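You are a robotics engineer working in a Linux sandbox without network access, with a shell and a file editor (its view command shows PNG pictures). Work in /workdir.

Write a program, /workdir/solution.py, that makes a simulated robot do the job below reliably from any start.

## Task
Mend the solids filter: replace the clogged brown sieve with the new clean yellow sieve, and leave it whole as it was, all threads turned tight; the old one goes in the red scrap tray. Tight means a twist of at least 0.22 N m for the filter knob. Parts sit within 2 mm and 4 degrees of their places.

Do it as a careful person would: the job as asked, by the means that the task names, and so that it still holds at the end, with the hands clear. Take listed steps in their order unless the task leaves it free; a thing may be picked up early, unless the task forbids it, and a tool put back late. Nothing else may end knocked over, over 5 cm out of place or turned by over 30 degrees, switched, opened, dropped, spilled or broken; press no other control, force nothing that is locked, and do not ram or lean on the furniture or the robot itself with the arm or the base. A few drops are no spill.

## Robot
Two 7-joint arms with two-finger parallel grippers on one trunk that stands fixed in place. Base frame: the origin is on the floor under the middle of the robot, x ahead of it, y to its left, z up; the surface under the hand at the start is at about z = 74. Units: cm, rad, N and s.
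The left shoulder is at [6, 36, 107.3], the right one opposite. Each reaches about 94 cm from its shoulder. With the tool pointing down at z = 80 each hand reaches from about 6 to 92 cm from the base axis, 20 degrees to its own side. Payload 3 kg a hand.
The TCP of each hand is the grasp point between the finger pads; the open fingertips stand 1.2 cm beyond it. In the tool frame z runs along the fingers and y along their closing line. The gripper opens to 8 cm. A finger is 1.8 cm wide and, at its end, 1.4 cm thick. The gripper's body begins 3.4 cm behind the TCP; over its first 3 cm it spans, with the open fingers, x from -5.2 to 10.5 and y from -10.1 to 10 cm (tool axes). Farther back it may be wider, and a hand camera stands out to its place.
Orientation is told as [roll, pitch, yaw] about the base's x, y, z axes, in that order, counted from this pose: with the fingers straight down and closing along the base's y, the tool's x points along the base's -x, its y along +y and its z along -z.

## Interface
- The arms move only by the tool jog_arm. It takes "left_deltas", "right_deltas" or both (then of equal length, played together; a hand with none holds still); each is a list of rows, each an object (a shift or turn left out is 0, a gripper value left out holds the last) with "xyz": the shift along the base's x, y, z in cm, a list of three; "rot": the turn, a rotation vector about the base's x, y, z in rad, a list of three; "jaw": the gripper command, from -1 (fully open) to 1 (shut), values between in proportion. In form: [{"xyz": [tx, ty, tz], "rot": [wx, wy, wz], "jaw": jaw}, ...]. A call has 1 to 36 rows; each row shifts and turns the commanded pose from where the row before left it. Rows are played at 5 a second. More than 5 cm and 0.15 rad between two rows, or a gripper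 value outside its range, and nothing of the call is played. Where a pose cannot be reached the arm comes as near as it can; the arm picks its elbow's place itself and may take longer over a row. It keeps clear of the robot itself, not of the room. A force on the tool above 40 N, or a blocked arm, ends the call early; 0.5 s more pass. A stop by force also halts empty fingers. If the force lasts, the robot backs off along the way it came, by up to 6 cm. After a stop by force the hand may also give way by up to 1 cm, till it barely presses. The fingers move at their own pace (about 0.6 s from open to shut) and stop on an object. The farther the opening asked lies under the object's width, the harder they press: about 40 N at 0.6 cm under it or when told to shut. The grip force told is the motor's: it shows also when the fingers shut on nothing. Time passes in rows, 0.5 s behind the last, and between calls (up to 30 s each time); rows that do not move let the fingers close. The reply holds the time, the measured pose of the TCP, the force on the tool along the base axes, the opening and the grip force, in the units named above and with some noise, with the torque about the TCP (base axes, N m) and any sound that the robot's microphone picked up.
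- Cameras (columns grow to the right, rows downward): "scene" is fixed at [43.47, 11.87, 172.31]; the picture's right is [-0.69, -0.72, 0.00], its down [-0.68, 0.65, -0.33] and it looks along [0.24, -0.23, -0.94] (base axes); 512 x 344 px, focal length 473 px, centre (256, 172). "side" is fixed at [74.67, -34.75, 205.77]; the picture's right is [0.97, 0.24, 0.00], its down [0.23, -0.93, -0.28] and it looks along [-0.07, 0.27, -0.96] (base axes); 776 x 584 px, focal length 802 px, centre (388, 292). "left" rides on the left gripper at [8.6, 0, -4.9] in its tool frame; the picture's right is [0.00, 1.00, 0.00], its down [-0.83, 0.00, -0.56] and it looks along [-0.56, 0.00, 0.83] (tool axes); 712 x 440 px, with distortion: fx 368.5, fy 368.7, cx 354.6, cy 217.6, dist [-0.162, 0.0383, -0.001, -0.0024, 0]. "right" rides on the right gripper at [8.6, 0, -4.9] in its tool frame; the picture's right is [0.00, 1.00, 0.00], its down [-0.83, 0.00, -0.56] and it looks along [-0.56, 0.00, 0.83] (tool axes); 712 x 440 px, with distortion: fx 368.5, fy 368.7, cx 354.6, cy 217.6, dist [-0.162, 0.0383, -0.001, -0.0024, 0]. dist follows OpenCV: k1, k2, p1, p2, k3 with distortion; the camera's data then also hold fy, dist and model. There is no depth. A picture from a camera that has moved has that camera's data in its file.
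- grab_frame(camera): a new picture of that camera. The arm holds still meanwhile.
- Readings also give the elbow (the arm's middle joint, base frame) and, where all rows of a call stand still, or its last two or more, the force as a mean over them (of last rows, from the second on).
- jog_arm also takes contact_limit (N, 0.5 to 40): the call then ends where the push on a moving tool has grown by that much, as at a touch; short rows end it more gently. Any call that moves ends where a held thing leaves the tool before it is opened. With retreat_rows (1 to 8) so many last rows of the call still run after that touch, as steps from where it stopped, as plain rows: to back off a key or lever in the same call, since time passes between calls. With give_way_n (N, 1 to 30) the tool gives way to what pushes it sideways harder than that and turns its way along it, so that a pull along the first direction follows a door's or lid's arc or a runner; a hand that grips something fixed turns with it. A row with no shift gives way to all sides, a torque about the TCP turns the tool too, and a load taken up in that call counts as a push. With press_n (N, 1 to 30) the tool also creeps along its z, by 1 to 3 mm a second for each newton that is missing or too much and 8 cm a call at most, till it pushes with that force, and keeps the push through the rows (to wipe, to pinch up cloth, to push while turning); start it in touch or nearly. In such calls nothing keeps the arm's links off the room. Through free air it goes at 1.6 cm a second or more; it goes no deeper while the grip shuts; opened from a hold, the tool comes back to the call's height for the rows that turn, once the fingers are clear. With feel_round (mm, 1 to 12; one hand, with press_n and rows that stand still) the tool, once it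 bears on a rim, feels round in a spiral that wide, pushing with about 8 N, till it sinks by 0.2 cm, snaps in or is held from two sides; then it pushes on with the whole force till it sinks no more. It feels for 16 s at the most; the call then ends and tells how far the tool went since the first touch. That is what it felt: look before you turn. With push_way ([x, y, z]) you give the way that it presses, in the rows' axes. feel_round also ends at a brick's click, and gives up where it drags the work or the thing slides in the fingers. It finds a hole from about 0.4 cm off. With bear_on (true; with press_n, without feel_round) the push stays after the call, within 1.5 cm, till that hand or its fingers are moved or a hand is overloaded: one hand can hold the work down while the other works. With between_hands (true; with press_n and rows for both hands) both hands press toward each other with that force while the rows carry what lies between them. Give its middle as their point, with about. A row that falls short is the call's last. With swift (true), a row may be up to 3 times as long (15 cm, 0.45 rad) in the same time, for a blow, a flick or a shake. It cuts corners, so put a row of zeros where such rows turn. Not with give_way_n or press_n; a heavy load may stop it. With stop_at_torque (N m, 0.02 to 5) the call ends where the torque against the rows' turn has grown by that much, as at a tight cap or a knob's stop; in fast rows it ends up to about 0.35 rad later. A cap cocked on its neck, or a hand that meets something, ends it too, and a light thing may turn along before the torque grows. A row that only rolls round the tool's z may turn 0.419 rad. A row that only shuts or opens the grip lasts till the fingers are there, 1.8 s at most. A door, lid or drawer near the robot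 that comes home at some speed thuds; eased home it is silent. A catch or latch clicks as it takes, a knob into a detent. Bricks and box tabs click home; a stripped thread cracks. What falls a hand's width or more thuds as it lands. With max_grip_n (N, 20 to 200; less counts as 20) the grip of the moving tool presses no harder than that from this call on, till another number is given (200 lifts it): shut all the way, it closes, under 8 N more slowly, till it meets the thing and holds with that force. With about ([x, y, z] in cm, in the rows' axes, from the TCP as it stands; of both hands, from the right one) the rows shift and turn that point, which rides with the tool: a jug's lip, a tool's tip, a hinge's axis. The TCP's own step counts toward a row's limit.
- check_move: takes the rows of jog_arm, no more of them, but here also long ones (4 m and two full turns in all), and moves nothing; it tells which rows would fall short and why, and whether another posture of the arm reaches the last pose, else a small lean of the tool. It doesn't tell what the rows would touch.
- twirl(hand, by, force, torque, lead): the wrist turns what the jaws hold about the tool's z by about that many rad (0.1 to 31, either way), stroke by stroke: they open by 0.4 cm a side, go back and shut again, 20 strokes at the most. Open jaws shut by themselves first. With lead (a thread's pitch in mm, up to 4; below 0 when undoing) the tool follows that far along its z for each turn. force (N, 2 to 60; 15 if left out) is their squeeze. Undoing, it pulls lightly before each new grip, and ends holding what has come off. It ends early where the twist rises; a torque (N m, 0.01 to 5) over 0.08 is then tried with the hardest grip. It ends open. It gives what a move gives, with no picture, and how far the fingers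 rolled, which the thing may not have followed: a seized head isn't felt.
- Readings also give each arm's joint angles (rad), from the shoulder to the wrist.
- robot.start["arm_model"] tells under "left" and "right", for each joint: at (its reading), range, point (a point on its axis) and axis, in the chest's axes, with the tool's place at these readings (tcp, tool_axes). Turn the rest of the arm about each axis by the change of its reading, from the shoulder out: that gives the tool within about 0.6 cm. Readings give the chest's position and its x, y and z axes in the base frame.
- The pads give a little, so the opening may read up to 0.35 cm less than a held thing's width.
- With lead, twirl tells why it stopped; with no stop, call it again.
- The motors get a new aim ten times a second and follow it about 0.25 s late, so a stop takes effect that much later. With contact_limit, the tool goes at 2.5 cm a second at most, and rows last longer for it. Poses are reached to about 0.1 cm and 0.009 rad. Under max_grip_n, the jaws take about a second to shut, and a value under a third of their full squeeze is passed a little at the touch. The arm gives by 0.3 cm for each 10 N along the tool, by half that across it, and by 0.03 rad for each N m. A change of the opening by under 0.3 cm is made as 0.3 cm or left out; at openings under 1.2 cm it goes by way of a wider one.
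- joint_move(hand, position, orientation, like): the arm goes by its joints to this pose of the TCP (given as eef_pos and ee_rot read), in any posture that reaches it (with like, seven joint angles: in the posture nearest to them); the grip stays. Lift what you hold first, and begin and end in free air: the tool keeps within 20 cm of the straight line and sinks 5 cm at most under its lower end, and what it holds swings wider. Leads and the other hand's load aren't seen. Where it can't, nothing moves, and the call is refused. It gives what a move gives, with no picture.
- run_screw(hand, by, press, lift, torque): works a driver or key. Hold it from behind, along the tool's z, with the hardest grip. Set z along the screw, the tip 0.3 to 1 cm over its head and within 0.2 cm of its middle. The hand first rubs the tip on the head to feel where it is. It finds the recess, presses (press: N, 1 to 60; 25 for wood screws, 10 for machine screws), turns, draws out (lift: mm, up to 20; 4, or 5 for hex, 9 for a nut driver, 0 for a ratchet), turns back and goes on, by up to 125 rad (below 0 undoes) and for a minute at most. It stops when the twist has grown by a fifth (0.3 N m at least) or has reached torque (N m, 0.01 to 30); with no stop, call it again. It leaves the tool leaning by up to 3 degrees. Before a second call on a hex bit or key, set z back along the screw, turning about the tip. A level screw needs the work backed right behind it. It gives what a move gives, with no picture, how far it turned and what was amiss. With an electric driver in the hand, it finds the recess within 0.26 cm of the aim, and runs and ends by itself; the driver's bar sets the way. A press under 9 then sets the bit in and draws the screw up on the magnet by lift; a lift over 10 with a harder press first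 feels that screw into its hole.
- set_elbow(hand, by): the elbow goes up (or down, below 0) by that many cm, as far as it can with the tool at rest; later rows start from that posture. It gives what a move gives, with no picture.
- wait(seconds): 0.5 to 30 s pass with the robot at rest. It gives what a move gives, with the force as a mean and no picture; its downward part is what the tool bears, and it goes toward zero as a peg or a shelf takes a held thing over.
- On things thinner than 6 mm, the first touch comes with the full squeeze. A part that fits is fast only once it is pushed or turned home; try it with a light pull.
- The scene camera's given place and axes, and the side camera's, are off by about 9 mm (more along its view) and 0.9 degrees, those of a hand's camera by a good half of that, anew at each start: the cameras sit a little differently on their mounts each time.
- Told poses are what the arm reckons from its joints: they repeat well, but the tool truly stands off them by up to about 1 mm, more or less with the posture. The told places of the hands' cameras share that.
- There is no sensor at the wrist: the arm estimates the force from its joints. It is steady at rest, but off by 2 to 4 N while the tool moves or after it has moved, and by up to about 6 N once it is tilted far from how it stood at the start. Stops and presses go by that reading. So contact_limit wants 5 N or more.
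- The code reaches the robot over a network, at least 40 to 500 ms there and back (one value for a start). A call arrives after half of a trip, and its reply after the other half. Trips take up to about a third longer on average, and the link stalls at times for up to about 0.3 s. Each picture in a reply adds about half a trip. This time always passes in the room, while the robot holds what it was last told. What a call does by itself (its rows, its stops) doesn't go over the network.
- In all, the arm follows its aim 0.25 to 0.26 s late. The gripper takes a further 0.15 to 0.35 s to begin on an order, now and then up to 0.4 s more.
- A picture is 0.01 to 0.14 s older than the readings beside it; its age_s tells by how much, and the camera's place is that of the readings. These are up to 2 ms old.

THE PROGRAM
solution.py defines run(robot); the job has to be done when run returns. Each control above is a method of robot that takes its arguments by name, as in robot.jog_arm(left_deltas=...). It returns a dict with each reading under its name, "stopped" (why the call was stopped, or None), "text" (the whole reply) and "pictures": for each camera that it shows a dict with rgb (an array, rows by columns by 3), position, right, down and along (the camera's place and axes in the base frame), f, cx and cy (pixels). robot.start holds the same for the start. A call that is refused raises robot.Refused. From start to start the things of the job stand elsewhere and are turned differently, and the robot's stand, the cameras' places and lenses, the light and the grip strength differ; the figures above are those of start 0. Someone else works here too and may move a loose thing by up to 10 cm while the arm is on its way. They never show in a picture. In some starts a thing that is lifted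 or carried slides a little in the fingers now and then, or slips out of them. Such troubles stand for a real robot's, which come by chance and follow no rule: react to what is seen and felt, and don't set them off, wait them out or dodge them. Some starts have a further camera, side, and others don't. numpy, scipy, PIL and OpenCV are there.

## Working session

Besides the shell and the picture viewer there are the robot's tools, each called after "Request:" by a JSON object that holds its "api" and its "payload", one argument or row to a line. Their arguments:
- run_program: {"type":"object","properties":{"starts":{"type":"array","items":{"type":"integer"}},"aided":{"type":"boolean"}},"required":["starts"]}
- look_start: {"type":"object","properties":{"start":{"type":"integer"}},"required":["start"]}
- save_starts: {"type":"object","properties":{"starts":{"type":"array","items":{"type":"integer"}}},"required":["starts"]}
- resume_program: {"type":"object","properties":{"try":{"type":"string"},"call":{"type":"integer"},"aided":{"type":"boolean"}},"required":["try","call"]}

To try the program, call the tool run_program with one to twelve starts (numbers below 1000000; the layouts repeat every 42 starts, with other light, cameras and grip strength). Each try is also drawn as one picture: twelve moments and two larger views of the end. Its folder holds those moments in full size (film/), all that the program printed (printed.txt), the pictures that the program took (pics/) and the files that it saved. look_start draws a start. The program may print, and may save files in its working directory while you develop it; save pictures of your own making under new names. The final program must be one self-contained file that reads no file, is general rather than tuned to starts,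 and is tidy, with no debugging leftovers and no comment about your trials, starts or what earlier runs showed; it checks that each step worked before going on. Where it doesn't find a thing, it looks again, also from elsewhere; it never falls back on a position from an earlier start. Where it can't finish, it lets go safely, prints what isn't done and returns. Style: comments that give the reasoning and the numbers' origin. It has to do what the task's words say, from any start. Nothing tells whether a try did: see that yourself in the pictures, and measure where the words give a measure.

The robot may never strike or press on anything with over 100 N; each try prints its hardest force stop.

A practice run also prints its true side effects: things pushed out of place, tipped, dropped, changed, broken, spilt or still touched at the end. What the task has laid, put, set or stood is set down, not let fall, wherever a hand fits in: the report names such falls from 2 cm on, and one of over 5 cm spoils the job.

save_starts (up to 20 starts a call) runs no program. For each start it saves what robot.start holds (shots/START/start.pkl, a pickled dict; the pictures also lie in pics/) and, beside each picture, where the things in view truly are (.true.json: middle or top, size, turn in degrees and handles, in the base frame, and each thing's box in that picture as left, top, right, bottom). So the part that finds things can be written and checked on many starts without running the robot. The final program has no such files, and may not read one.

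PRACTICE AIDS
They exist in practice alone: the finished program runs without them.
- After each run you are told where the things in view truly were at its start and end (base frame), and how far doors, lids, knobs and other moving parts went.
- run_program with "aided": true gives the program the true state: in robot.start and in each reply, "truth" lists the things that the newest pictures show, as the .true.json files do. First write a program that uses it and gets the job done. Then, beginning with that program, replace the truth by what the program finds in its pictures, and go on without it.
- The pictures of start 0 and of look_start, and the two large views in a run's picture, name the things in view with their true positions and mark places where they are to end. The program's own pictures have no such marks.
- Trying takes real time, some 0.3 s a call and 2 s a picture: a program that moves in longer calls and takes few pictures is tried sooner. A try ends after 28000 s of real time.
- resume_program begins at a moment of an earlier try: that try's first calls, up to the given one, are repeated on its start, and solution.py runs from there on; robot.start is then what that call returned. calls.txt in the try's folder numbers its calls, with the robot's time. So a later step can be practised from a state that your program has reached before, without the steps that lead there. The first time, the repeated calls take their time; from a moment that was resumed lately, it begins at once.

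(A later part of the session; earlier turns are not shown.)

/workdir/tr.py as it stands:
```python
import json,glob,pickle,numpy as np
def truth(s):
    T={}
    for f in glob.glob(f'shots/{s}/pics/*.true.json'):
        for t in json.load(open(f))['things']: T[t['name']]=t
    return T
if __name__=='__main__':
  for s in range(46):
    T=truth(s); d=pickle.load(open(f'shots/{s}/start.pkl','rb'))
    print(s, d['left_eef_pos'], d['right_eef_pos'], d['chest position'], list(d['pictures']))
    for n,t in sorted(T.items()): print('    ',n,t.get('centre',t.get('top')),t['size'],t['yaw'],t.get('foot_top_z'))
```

```bash
cd /workdir; cat > t2.py <<'E'
from tr import *
names=set()
for s in range(46):
    T=truth(s); d=pickle.load(open(f'shots/{s}/start.pkl','rb'))
    names|=set(T)
    g=lambda n:(T[n]['centre'],T[n]['yaw']) if n in T else None
    print(s,'knob',g('filter knob'),'new',g('clean yellow sieve'),'tray',g('red scrap tray'),T['filter knob']['size'],T['blue baffle']['yaw'], [n for n in T if n not in ('filter knob','clean yellow sieve','red scrap tray','blue baffle','clear filter lid','clogged brown sieve','filter scrap','solids filter bowl','work board','leaflet')])
print(names)
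E
python3 t2.py
cat > mont.py <<'E'
import cv2,sys,numpy as np
def mont(files,cols,out,w=None):
    ims=[cv2.imread(f) if isinstance(f,str) else f for f in files]
    ims=[i for i in ims if i is not None]
    if w is None: w=ims[0].shape[1]
    h=int(ims[0].shape[0]*w/ims[0].shape[1])
    ims=[cv2.resize(i,(w,h),interpolation=cv2.INTER_AREA if w<i.shape[1] else cv2.INTER_CUBIC) for i in ims]
    while len(ims)%cols: ims.append(np.zeros_like(ims[0]))
    cv2.imwrite(out,np.vstack([np.hstack(ims[i:i+cols]) for i in range(0,len(ims),cols)]))
if __name__=='__main__':
    mont(sys.argv[4:],int(sys.argv[2]),sys.argv[1],int(sys.argv[3]) or None)
E
mkdir -p v; python3 mont.py v/m1.png 4 480 $(for s in $(seq 0 15); do echo shots/$s/pics/000_scene.png; done)
```

```text
0 knob ([68.1, -1.5, 87.0], -90.0) new ([58.2, 18.1, 77.4], -152.0) tray ([65.6, -25.0, 76.5], -90.0) [4.0, 4.0, 1.6] -90.0 []
1 knob ([63.1, -1.5, 87.0], -90.0) new ([52.9, 14.7, 77.4], 58.0) tray ([60.6, -25.0, 76.5], -90.0) [4.0, 4.0, 1.6] -90.0 []
2 knob ([78.1, -1.5, 87.0], -90.0) new ([75.7, 30.2, 77.4], -90.0) tray ([75.6, -25.0, 76.5], -90.0) [4.0, 4.0, 1.6] -90.0 []
3 knob ([78.1, -11.5, 87.0], -90.0) new ([74.3, 4.9, 77.4], -147.0) tray ([75.6, -35.0, 76.5], -90.0) [4.0, 4.0, 1.6] -90.0 []
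4 knob ([78.1, 3.5, 87.0], -90.0) new ([85.0, 27.1, 77.4], -125.0) tray ([75.6, -20.0, 76.5], -90.0) [4.0, 4.0, 1.6] -90.0 []
5 knob ([73.1, 3.5, 87.0], -90.0) new ([70.0, 23.2, 77.4], 69.0) tray ([70.6, -20.0, 76.5], -90.0) [4.0, 4.0, 1.6] -90.0 []
6 knob ([63.1, 3.5, 87.0], -90.0) new ([52.8, 19.6, 77.4], 125.0) tray ([60.6, -20.0, 76.5], -90.0) [4.0, 4.0, 1.6] -90.0 []
7 knob ([78.1, -6.5, 87.0], -90.0) new ([66.8, 15.9, 77.4], 82.0) tray ([75.6, -30.0, 76.5], -90.0) [4.0, 4.0, 1.6] -90.0 []
8 knob ([78.1, 3.5, 87.0], -90.0) new ([83.3, 27.5, 77.4], -71.0) tray ([75.6, -20.0, 76.5], -90.0) [4.0, 4.0, 1.6] -90.0 []
9 knob ([68.1, 3.5, 87.0], -90.0) new ([57.8, 18.9, 77.4], 155.0) tray ([65.6, -20.0, 76.5], -90.0) [4.0, 4.0, 1.6] -90.0 []
10 knob ([78.1, -6.5, 87.0], -90.0) new ([79.9, 15.7, 77.4], 12.0) tray ([75.6, -30.0, 76.5], -90.0) [4.0, 4.0, 1.6] -90.0 []
11 knob ([68.1, -6.5, 87.0], -90.0) new ([55.7, 6.9, 77.4], 103.0) tray ([65.6, -30.0, 76.5], -90.0) [4.0, 4.0, 1.6] -90.0 []
12 knob ([63.1, -6.5, 87.0], -90.0) new ([65.1, 18.7, 77.4], 99.0) tray ([60.6, -30.0, 76.5], -90.0) [4.0, 4.0, 1.6] -90.0 []
13 knob ([68.1, -1.5, 87.0], -90.0) new ([68.9, 29.5, 77.4], -17.0) tray ([65.6, -25.0, 76.5], -90.0) [4.0, 4.0, 1.6] -90.0 []
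14 knob ([78.1, -1.5, 87.0], -90.0) new ([66.9, 19.0, 77.4], -11.0) tray ([75.6, -25.0, 76.5], -90.0) [4.0, 4.0, 1.6] -90.0 []
15 knob ([78.1, -6.5, 87.0], -90.0) new ([72.7, 12.1, 77.4], -26.0) tray ([75.6, -30.0, 76.5], -90.0) [4.0, 4.0, 1.6] -90.0 []
16 knob ([68.1, -6.5, 87.0], -90.0) new ([62.1, 11.6, 77.4], 36.0) tray ([65.6, -30.0, 76.5], -90.0) [4.0, 4.0, 1.6] -90.0 []
17 knob ([68.1, -11.5, 87.0], -90.0) new ([67.4, 20.2, 77.4], 141.0) tray ([65.6, -35.0, 76.5], -90.0) [4.0, 4.0, 1.6] -90.0 []
18 knob ([78.1, -1.5, 87.0], -90.0) new ([84.1, 24.4, 77.4], -73.0) tray ([75.6, -25.0, 76.5], -90.0) [4.0, 4.0, 1.6] -90.0 []
19 knob ([78.1, -1.5, 87.0], -90.0) new ([77.3, 30.7, 77.4], -38.0) tray ([75.6, -25.0, 76.5], -90.0) [4.0, 4.0, 1.6] -90.0 []
20 knob ([63.1, 3.5, 87.0], -90.0) new ([51.2, 23.7, 77.4], -153.0) tray ([60.6, -20.0, 76.5], -90.0) [4.0, 4.0, 1.6] -90.0 []
21 knob ([68.1, -11.5, 87.0], -90.0) new ([68.1, 12.8, 77.4], -112.0) tray ([65.6, -35.0, 76.5], -90.0) [4.0, 4.0, 1.6] -90.0 []
22 knob ([73.1, -11.5, 87.0], -90.0) new ([74.7, 12.3, 77.4], -175.0) tray ([70.6, -35.0, 76.5], -90.0) [4.0, 4.0, 1.6] -90.0 []
23 knob ([73.1, 3.5, 87.0], -90.0) new ([70.5, 36.4, 77.4], -146.0) tray ([70.6, -20.0, 76.5], -90.0) [4.0, 4.0, 1.6] -90.0 []
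24 knob ([78.1, -1.5, 87.0], -90.0) new ([73.4, 27.2, 77.4], 32.0) tray ([75.6, -25.0, 76.5], -90.0) [4.0, 4.0, 1.6] -90.0 []
25 knob ([78.1, 3.5, 87.0], -90.0) new ([79.0, 28.9, 77.4], 175.0) tray ([75.6, -20.0, 76.5], -90.0) [4.0, 4.0, 1.6] -90.0 []
26 knob ([68.1, -1.5, 87.0], -90.0) new ([59.3, 28.6, 77.4], -39.0) tray ([65.6, -25.0, 76.5], -90.0) [4.0, 4.0, 1.6] -90.0 []
27 knob ([68.1, 3.5, 87.0], -90.0) new ([58.5, 29.7, 77.4], -142.0) tray ([65.6, -20.0, 76.5], -90.0) [4.0, 4.0, 1.6] -90.0 []
28 knob ([78.1, -1.5, 87.0], -90.0) new ([78.8, 22.5, 77.4], 29.0) tray ([75.6, -25.0, 76.5], -90.0) [4.0, 4.0, 1.6] -90.0 []
29 knob ([73.1, -6.5, 87.0], -90.0) new ([63.1, 11.5, 77.4], 81.0) tray ([70.6, -30.0, 76.5], -90.0) [4.0, 4.0, 1.6] -90.0 []
30 knob ([68.1, 3.5, 87.0], -90.0) new ([63.3, 21.3, 77.4], -14.0) tray ([65.6, -20.0, 76.5], -90.0) [4.0, 4.0, 1.6] -90.0 []
31 knob ([73.1, -6.5, 87.0], -90.0) new ([76.8, 15.5, 77.4], 69.0) tray ([70.6, -30.0, 76.5], -90.0) [4.0, 4.0, 1.6] -90.0 []
32 knob ([68.1, 3.5, 87.0], -90.0) new ([69.6, 31.2, 77.4], 0.0) tray ([65.6, -20.0, 76.5], -90.0) [4.0, 4.0, 1.6] -90.0 []
33 knob ([63.1, -1.5, 87.0], -90.0) new ([51.3, 18.9, 77.4], -102.0) tray ([60.6, -25.0, 76.5], -90.0) [4.0, 4.0, 1.6] -90.0 []
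34 knob ([78.1, -6.5, 87.0], -90.0) new ([79.7, 23.9, 77.4], -175.0) tray ([75.6, -30.0, 76.5], -90.0) [4.0, 4.0, 1.6] -90.0 []
35 knob ([68.1, 3.5, 87.0], -90.0) new ([64.8, 32.8, 77.4], 104.0) tray ([65.6, -20.0, 76.5], -90.0) [4.0, 4.0, 1.6] -90.0 []
36 knob ([68.1, -6.5, 87.0], -90.0) new ([66.0, 21.8, 77.4], 104.0) tray ([65.6, -30.0, 76.5], -90.0) [4.0, 4.0, 1.6] -90.0 []
37 knob ([78.1, -6.5, 87.0], -90.0) new ([80.1, 19.2, 77.4], -21.0) tray None [4.0, 4.0, 1.6] -90.0 []
38 knob ([73.1, 3.5, 87.0], -90.0) new ([61.9, 20.2, 77.4], 64.0) tray ([70.6, -20.0, 76.5], -90.0) [4.0, 4.0, 1.6] -90.0 []
39 knob ([73.1, -6.5, 87.0], -90.0) new ([65.3, 14.9, 77.4], 161.0) tray ([70.6, -30.0, 76.5], -90.0) [4.0, 4.0, 1.6] -90.0 []
40 knob ([73.1, -6.5, 87.0], -90.0) new ([62.7, 21.5, 77.4], 106.0) tray ([70.6, -30.0, 76.5], -90.0) [4.0, 4.0, 1.6] -90.0 []
41 knob ([78.1, 3.5, 87.0], -90.0) new ([79.2, 27.6, 77.4], 28.0) tray ([75.6, -20.0, 76.5], -90.0) [4.0, 4.0, 1.6] -90.0 []
42 knob ([68.1, -1.5, 87.0], -90.0) new ([58.2, 18.1, 77.4], -152.0) tray ([65.6, -25.0, 76.5], -90.0) [4.0, 4.0, 1.6] -90.0 []
43 knob ([63.1, -1.5, 87.0], -90.0) new ([52.9, 14.7, 77.4], 58.0) tray ([60.6, -25.0, 76.5], -90.0) [4.0, 4.0, 1.6] -90.0 []
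44 knob ([78.1, -1.5, 87.0], -90.0) new ([75.7, 30.2, 77.4], -90.0) tray None [4.0, 4.0, 1.6] -90.0 []
45 knob ([78.1, -11.5, 87.0], -90.0) new ([74.3, 4.9, 77.4], -147.0) tray ([75.6, -35.0, 76.5], -90.0) [4.0, 4.0, 1.6] -90.0 []
{'filter scrap', 'solids filter bowl', 'leaflet', 'work board', 'clear filter lid', 'red scrap tray', 'clogged brown sieve', 'clean yellow sieve', 'blue baffle', 'filter knob'}
```

View /workdir/v/m1.png

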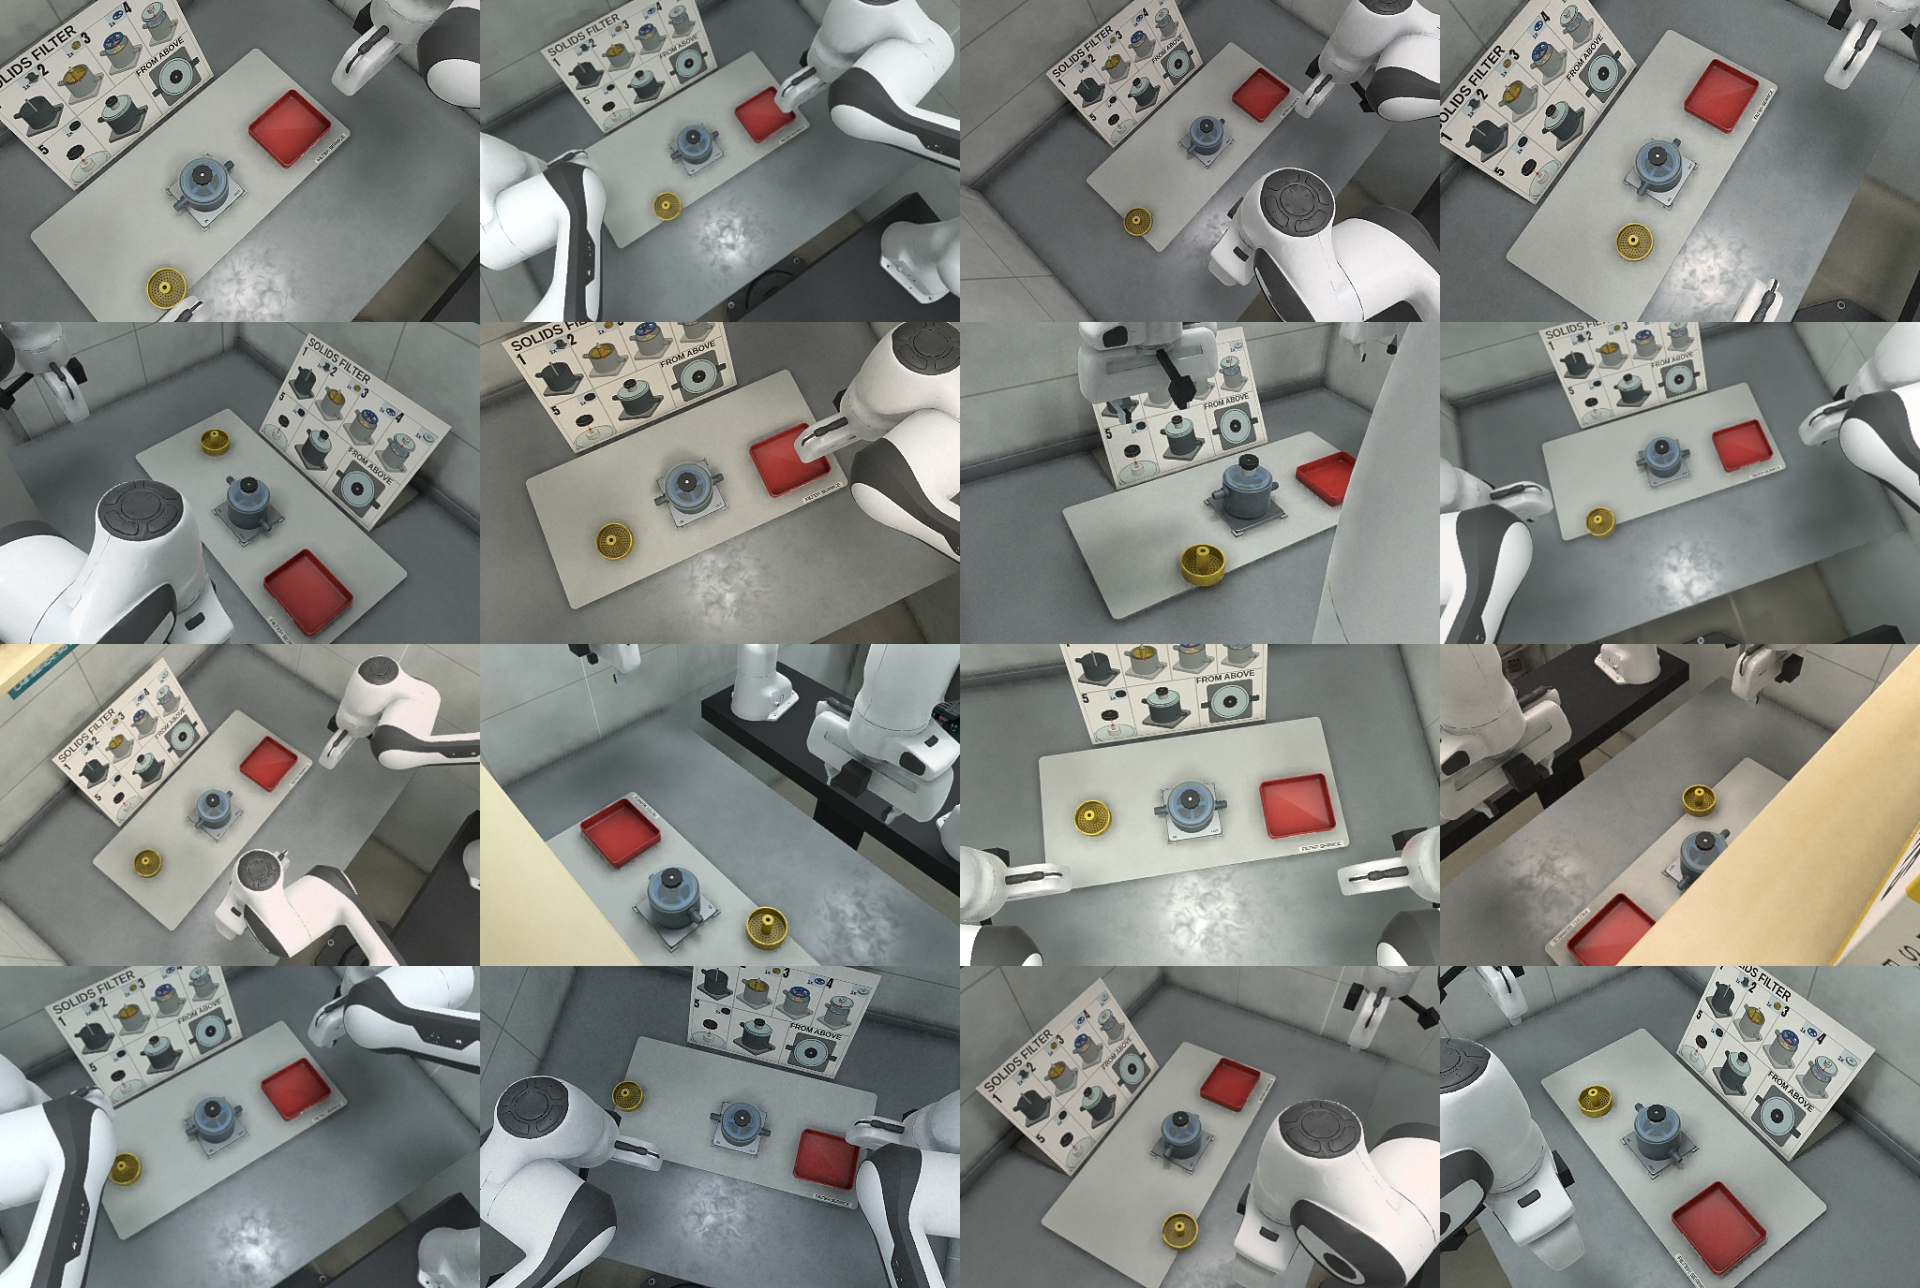

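```bash
cd /workdir; cat > lib.py <<'E'
import numpy as np, cv2, math
from scipy.spatial.transform import Rotation as Rot
R0=np.diag([-1.,1.,-1.])
class Arm:
    def __init__(s,robot,hand):
        s.r=robot; s.h=hand; s.last=robot.start; s.jaw=-1.
    def upd(s,rep):
        s.last=rep; return rep
    @property
    def pos(s): return np.array(s.last[s.h+'_eef_pos'],float)
    @property
    def rot(s): return Rot.from_euler('xyz',s.last[s.h+'_ee_rot'])
    @property
    def width(s): return s.last[s.h+'_grip_width']
    def jog(s,rows,**k):
        return s.upd(s.r.jog_arm(**{s.h+'_deltas':rows},**k))
    def go(s,p,rpy=None,step=4.5,jaw=None,**k):
        d=np.array(p,float)-s.pos
        w=np.zeros(3) if rpy is None else (Rot.from_euler('xyz',rpy)*s.rot.inv()).as_rotvec()
        n=max(1,math.ceil(np.linalg.norm(d)/step),math.ceil(np.linalg.norm(w)/.14))
        rows=[{'xyz':(d/n).tolist(),'rot':(w/n).tolist()} for i in range(n)]
        if jaw is not None: rows[0]['jaw']=jaw
        while rows:
            rep=s.jog(rows[:36],**k); rows=rows[36:]
            if rep['stopped']: print('STOP',rep['stopped']); break
        return rep
    def grip(s,jaw,**k): return s.jog([{'jaw':jaw}],**k)
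    def pic(s,cam=None): return s.r.grab_frame(camera=cam or s.h)
    def show(s,tag=''):
        l=s.last;h=s.h
        print(tag,'t',l['clock'],'pos',l[h+'_eef_pos'],'rot',l[h+'_ee_rot'],'F',l[h+'_ft_force'],'T',l[h+'_wrist_torque'],'w',l[h+'_grip_width'],l[h+'_grasp_force'],'stop',l['stopped'])
def T(robot,name):
    for t in robot.start['truth']:
        if t['name']==name: return t
E
cat > body.py <<'E'
def run(robot):
    print(robot.start['truth'])
    print([m for m in dir(robot) if not m.startswith('_')])
    R=Arm(robot,'right'); L=Arm(robot,'left')
    k=np.array([68.1,-1.5,87.0])
    rep=R.go([72,-1.5,100],[0,-0.5,0]); print(rep['text']); print(rep.keys(), list(rep['pictures']))
    rep=R.pic(); print(rep['text']); print(rep.keys(), list(rep['pictures']))
    R.go([78,-11,102],[0,-0.4,0]); R.pic()
    R.go([78,8,102],[0,-0.4,0]); R.pic()
    R.go([68.1,-1.5,93],[0,0,0]); R.pic()
    R.go([71,-1.5,97],[0,0.59,0]); R.pic()
    R.go([60,-1.5,95],[0,0,0]);
    R.go([58,-1.5,85],[0,-0.7,0]); R.pic()
    R.go([56,-28,105],[0,0,0])
    L.go([58.2,18.1,86],[0,0,0]); L.pic()
    L.go([61,18.1,89],[0,0.59,0]); L.pic()
    L.go([52,18.1,82],[0,-0.5,0]); L.pic()
    L.go([50,22,105],[0,0,0])
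E
cat lib.py body.py > solution.py
```

```text
(no output)
```

Request:
{"api": "run_program", "payload": {
  "starts": [0],
  "aided": true
}}

```text
start 0: the program ran to its end; ended at 33 s after 21 calls; force stops 0; side effects: none; picture: runs/004_start0/film.png
truly, at the start (base frame, cm): clean yellow sieve middle [58.2, 18.1, 77.4], turned -152.0 degrees; blue baffle middle [68.1, -1.5, 83.1], turned -90.0 degrees; clear filter lid middle [68.1, -1.5, 84.5], turned -90.0 degrees; filter knob middle [68.1, -1.5, 87.0], turned -90.0 degrees; clogged brown sieve middle [68.1, -1.5, 79.8], turned -90.0 degrees; filter scrap top [65.6, -25.0, 75.4], turned -90.0 degrees; red scrap tray middle [65.6, -25.0, 76.5], turned -90.0 degrees; solids filter bowl middle [68.1, -1.5, 81.2], turned -90.0 degrees
truly, at the end (base frame, cm): clean yellow sieve middle [58.2, 18.1, 77.4], turned -152.0 degrees; blue baffle middle [68.1, -1.5, 83.1], turned -90.0 degrees; clear filter lid middle [68.1, -1.5, 84.5], turned -90.0 degrees; filter knob middle [68.1, -1.5, 87.0], turned -90.0 degrees; clogged brown sieve middle [68.1, -1.5, 79.8], turned -90.0 degrees; filter scrap top [65.6, -25.0, 75.4], turned -90.0 degrees; red scrap tray middle [65.6, -25.0, 76.5], turned -90.0 degrees; solids filter bowl middle [68.1, -1.5, 81.2], turned -90.0 degrees; work board middle [71.1, -1.5, 74.8], turned -90.0 degrees
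[{'name': 'clean yellow sieve', 'centre': [58.2, 18.1, 77.4], 'size': [8.0, 8.0, 4.8], 'yaw': -152.0, 'tilt': 0, 'foot_top_z': [75.0, 79.8]}, {'name': 'blue baffle', 'centre': [68.1, -1.5, 83.1], 'size': [8.2, 8.2, 1.8], 'yaw': -90.0, 'tilt': 0, 'foot_top_z': [82.2, 84.0]}, {'name': 'clear filter lid', 'centre': [68.1, -1.5, 84.5], 'size': [10.4, 10.4, 3.3], 'yaw': -90.0, 'tilt': 0, 'foot_top_z': [82.9, 86.2]}, {'name': 'filter knob', 'centre': [68.1, -1.5, 87.0], 'size': [4.0, 4.0, 1.6], 'yaw': -90.0, 'tilt': 0, 'foot_top_z': [86.2, 87.8]}, {'name': 'clogged brown sieve', 'centre': [68.1, -1.5, 79.8], 'size': [8.0, 8.0, 4.8], 'yaw': -90.0, 'tilt': 0, 'foot_top_z': [77.4, 82.2]}, {'name': 'filter scrap', 'top': [65.6, -25.0, 75.4], 'size': [13.8, 11.8], 'yaw': -90.0}, {'name': 'red scrap tray', 'centre': [65.6, -25.0, 76.5], 'size': [15.0, 13.0, 3.0], 'yaw': -90.0, 'tilt': 0, 'foot_top_z': [75.0, 78.0]}, {'name': 'solids filter bowl', 'centre': [68.1, -1.5, 81.2], 'size': [15.8, 12.0, 12.5], 'yaw': -90.0, 'tilt': 0, 'foot_top_z': [75.0, 87.5]}]
['Refused', 'start']
clock: 3.1
left_eef_pos: [48.82, 23.73, 105.88]
left_ee_rot: [0.0, 0.0, 0.0]
left_ft_force: [-2.2, 0.4, 2.8]
left_wrist_torque: [0.03, -0.2, 0.04]
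left_grip_width: 7.99
left_grasp_force: 0.1
left_joint angles: [0.117, -0.295, 0.155, 2.421, 0.052, 1.014, 0.237]
left_elbow: [4.51, 34.9, 139.89]
right_eef_pos: [72.04, -1.58, 99.97]
right_ee_rot: [0.0, -0.503, -0.002]
right_ft_force: [-0.1, 2.2, -2.8]
right_wrist_torque: [-0.2, -0.06, -0.11]
right_grip_width: 7.99
right_grasp_force: 0.1
right_joint angles: [0.417, 0.494, 0.094, 1.703, -0.538, 0.557, 0.897]
right_elbow: [26.01, -26.29, 131.21]
right joints allow a turn about the tool's z of: [2.094, -4.712]
chest position: [0.01, -0.01, 107.3]
chest axes: [[1.0, 0.0, 0.0], [0.0, 1.0, 0.0], [0.0, 0.0, 1.0]]
dict_keys(['stopped', 'text', 'clock', 'left_eef_pos', 'left_ee_rot', 'left_ft_force', 'left_wrist_torque', 'left_grip_width', 'left_grasp_force', 'left_joint angles', 'left_elbow', 'right_eef_pos', 'right_ee_rot', 'right_ft_force', 'right_wrist_torque', 'right_grip_width', 'right_grasp_force', 'right_joint angles', 'right_elbow', "right joints allow a turn about the tool's z of", 'chest position', 'chest axes', 'truth', 'pictures']) []
taken
dict_keys(['stopped', 'text', 'taken', 'truth', 'pictures']) ['right']
```

```bash
cd /workdir; ls runs/004_start0 runs/004_start0/pics; cat runs/004_start0/calls.txt; python3 mont.py v/m1.png 2 900 $(ls runs/004_start0/pics/*_right.png | tail -6); python3 mont.py v/m2.png 2 900 $(ls runs/004_start0/pics/*_left.png | tail -3)
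```

```text
runs/004_start0:
calls.txt
film
film.png
pics
printed.txt
solution.py

runs/004_start0/pics:
000_left.json
000_left.png
000_right.json
000_right.png
000_scene.json
000_scene.png
000_side.json
000_side.png
002_right.json
002_right.png
005_right.json
005_right.png
007_right.json
007_right.png
010_right.json
010_right.png
012_right.json
012_right.png
016_right.json
016_right.png
020_left.json
020_left.png
022_left.json
022_left.png
025_left.json
025_left.png
1 3.1 s jog_arm
2 3.4 s grab_frame
3 5.6 s jog_arm
4 6.0 s grab_frame
5 8.7 s jog_arm
6 8.9 s grab_frame
7 11.4 s jog_arm
8 11.6 s grab_frame
9 13.3 s jog_arm
10 13.6 s grab_frame
11 16.3 s jog_arm
12 18.6 s jog_arm
13 18.8 s grab_frame
14 22.0 s jog_arm
15 24.0 s jog_arm
16 24.2 s grab_frame
17 26.1 s jog_arm
18 26.4 s grab_frame
19 29.4 s jog_arm
20 29.6 s grab_frame
21 32.5 s jog_arm
```

View /workdir/v/m1.png

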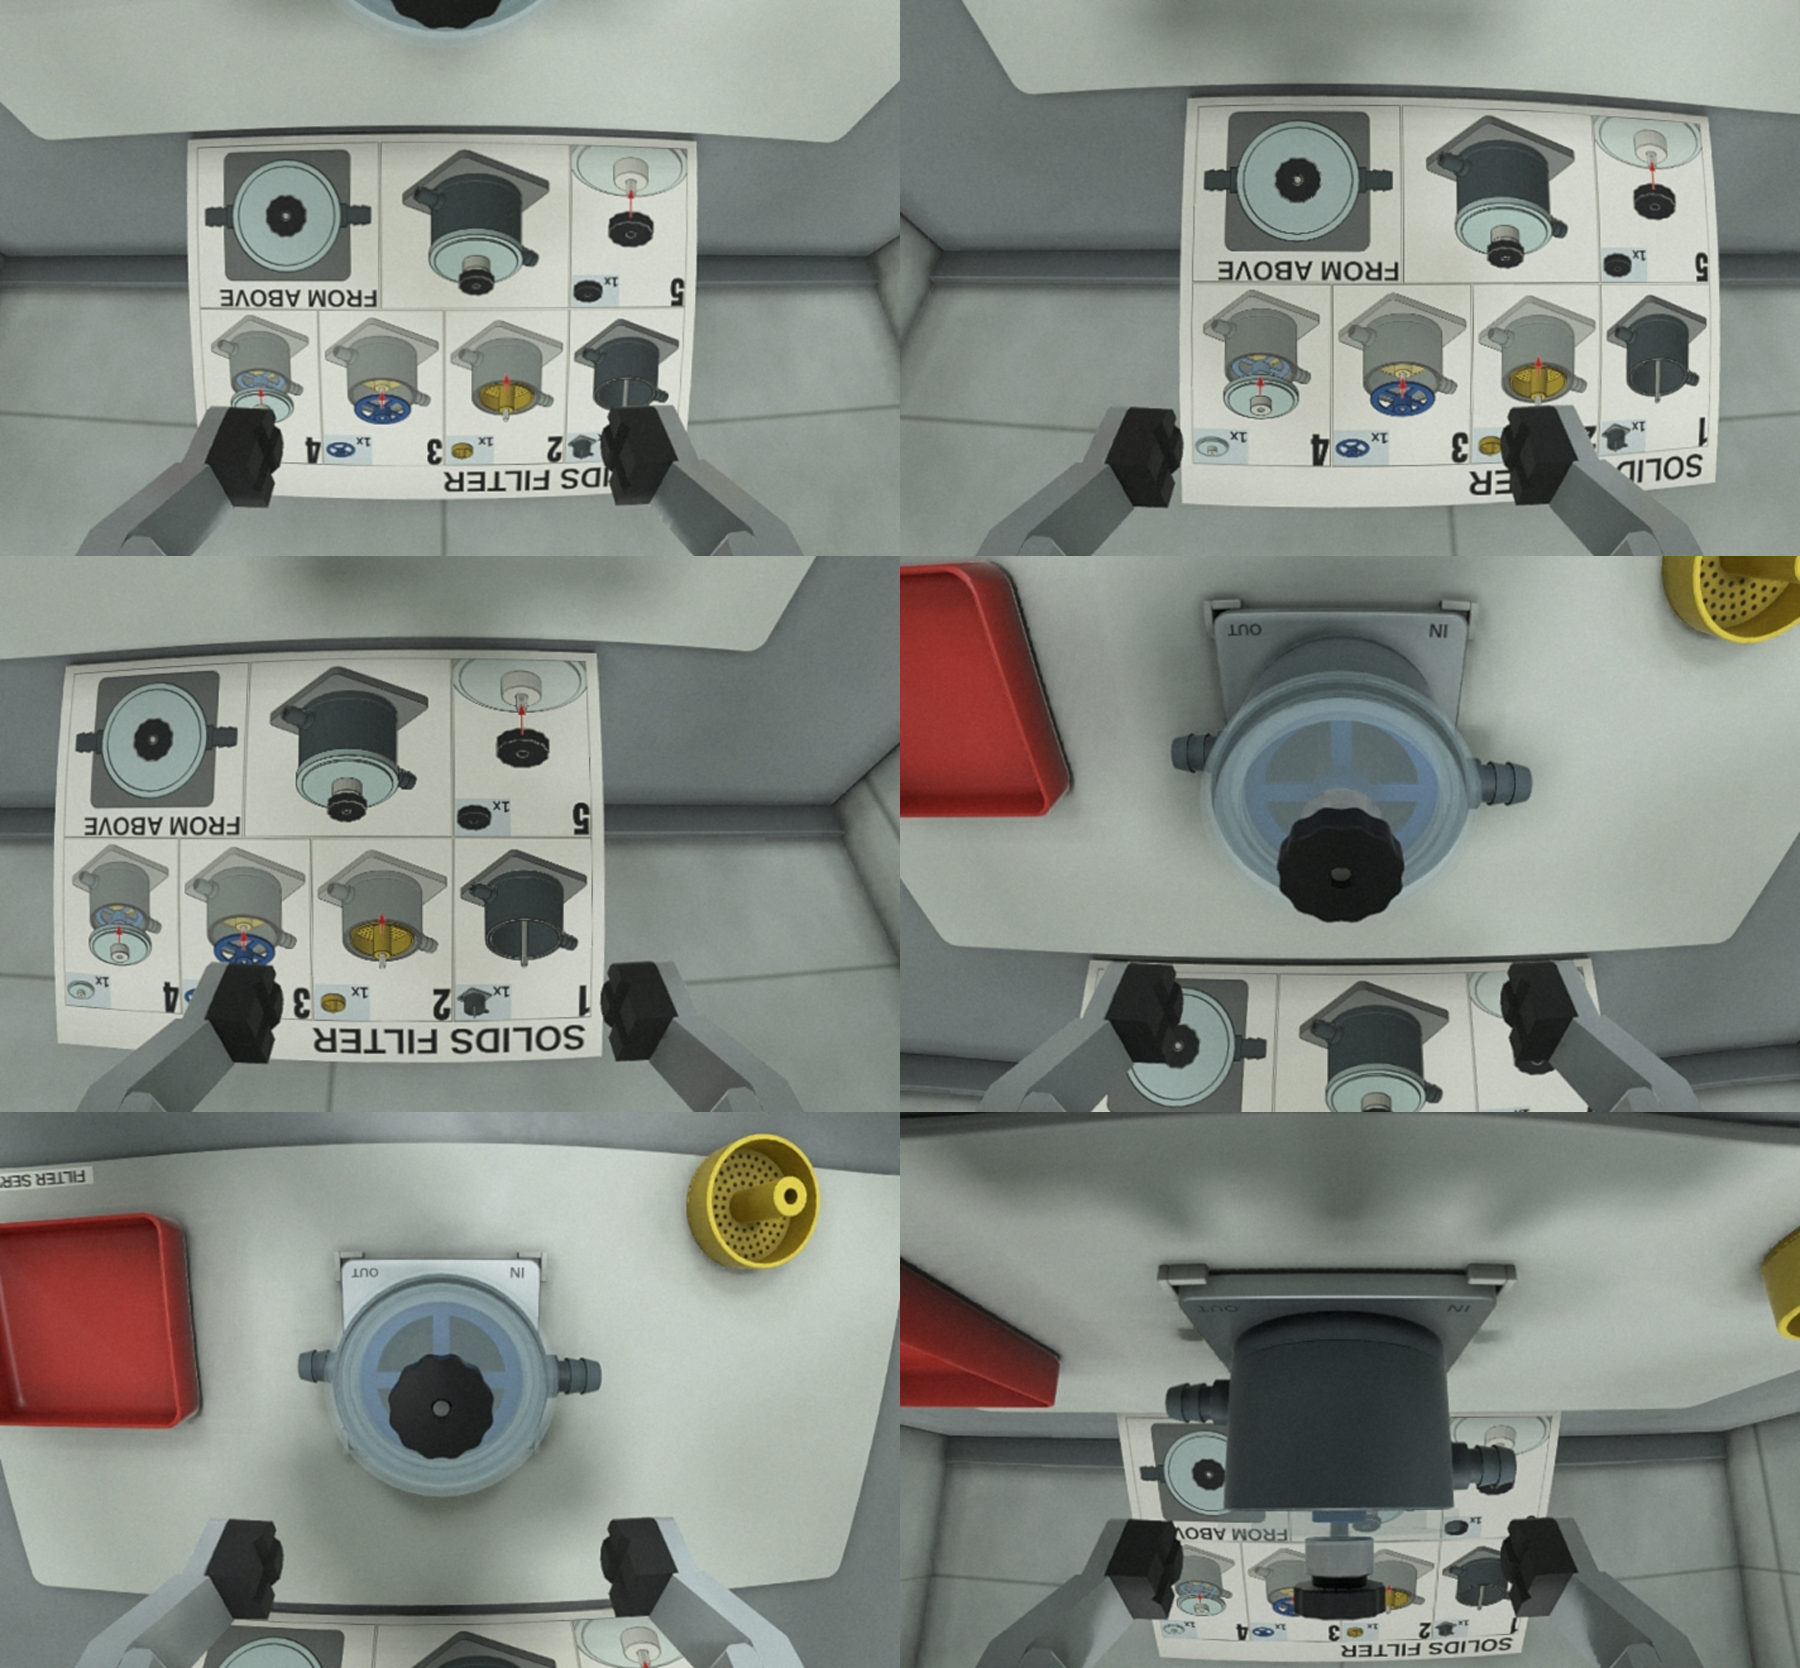

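View /workdir/v/m2.png

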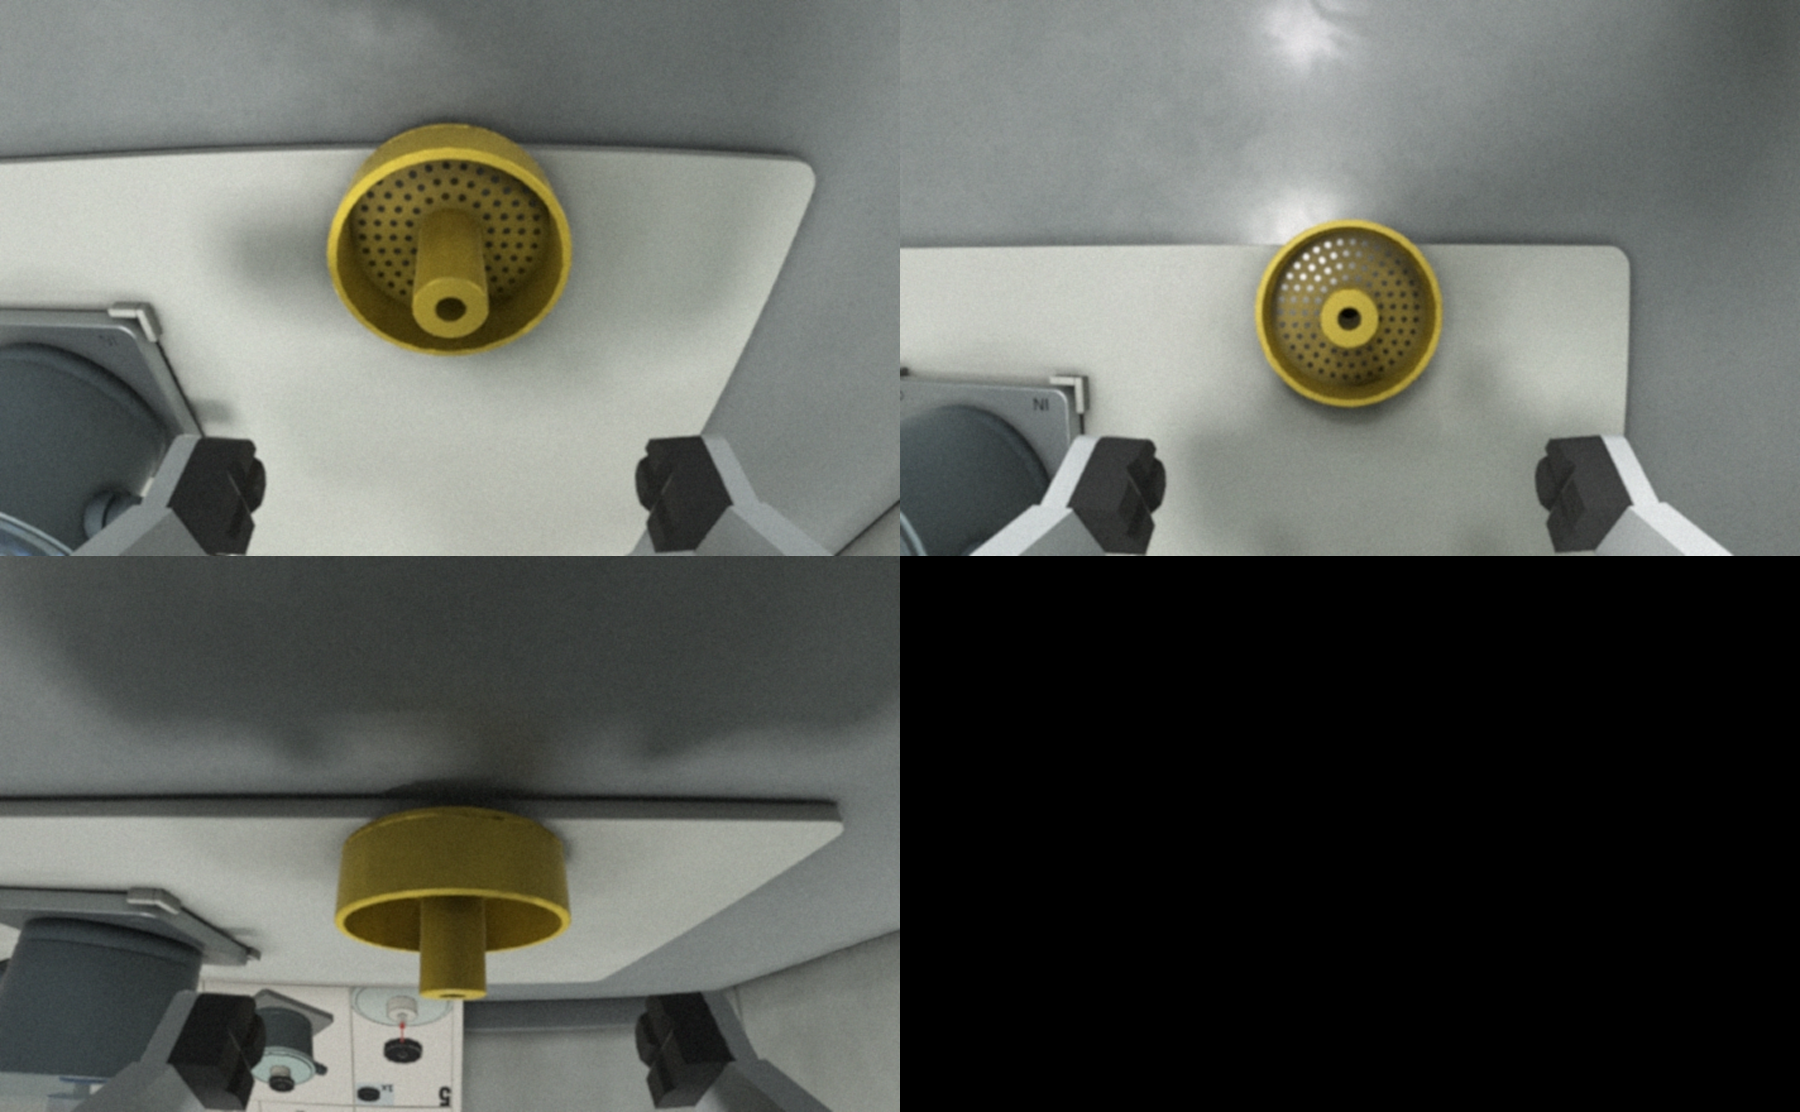

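```bash
cd /workdir; python3 -c "
import cv2,numpy as np
a=cv2.imread('runs/004_start0/pics/007_right.png')[70:400,40:490]
a=cv2.resize(cv2.rotate(a,cv2.ROTATE_180),None,fx=3.6,fy=3.6,interpolation=cv2.INTER_CUBIC)
cv2.imwrite('v/m1.png',a)
a=cv2.imread('runs/004_start0/pics/016_right.png')[110:440,190:510]
a=cv2.resize(cv2.rotate(a,cv2.ROTATE_180),None,fx=3,fy=3,interpolation=cv2.INTER_CUBIC)
b=cv2.imread('runs/004_start0/pics/010_right.png')[0:330,190:510]
b=cv2.resize(cv2.rotate(b,cv2.ROTATE_180),None,fx=3,fy=3,interpolation=cv2.INTER_CUBIC)
g=lambda x:(255*(x/255.)**.6).astype('uint8')
cv2.imwrite('v/m2.png',np.hstack([g(a),g(b)]))
"
```

```text
(no output)
```

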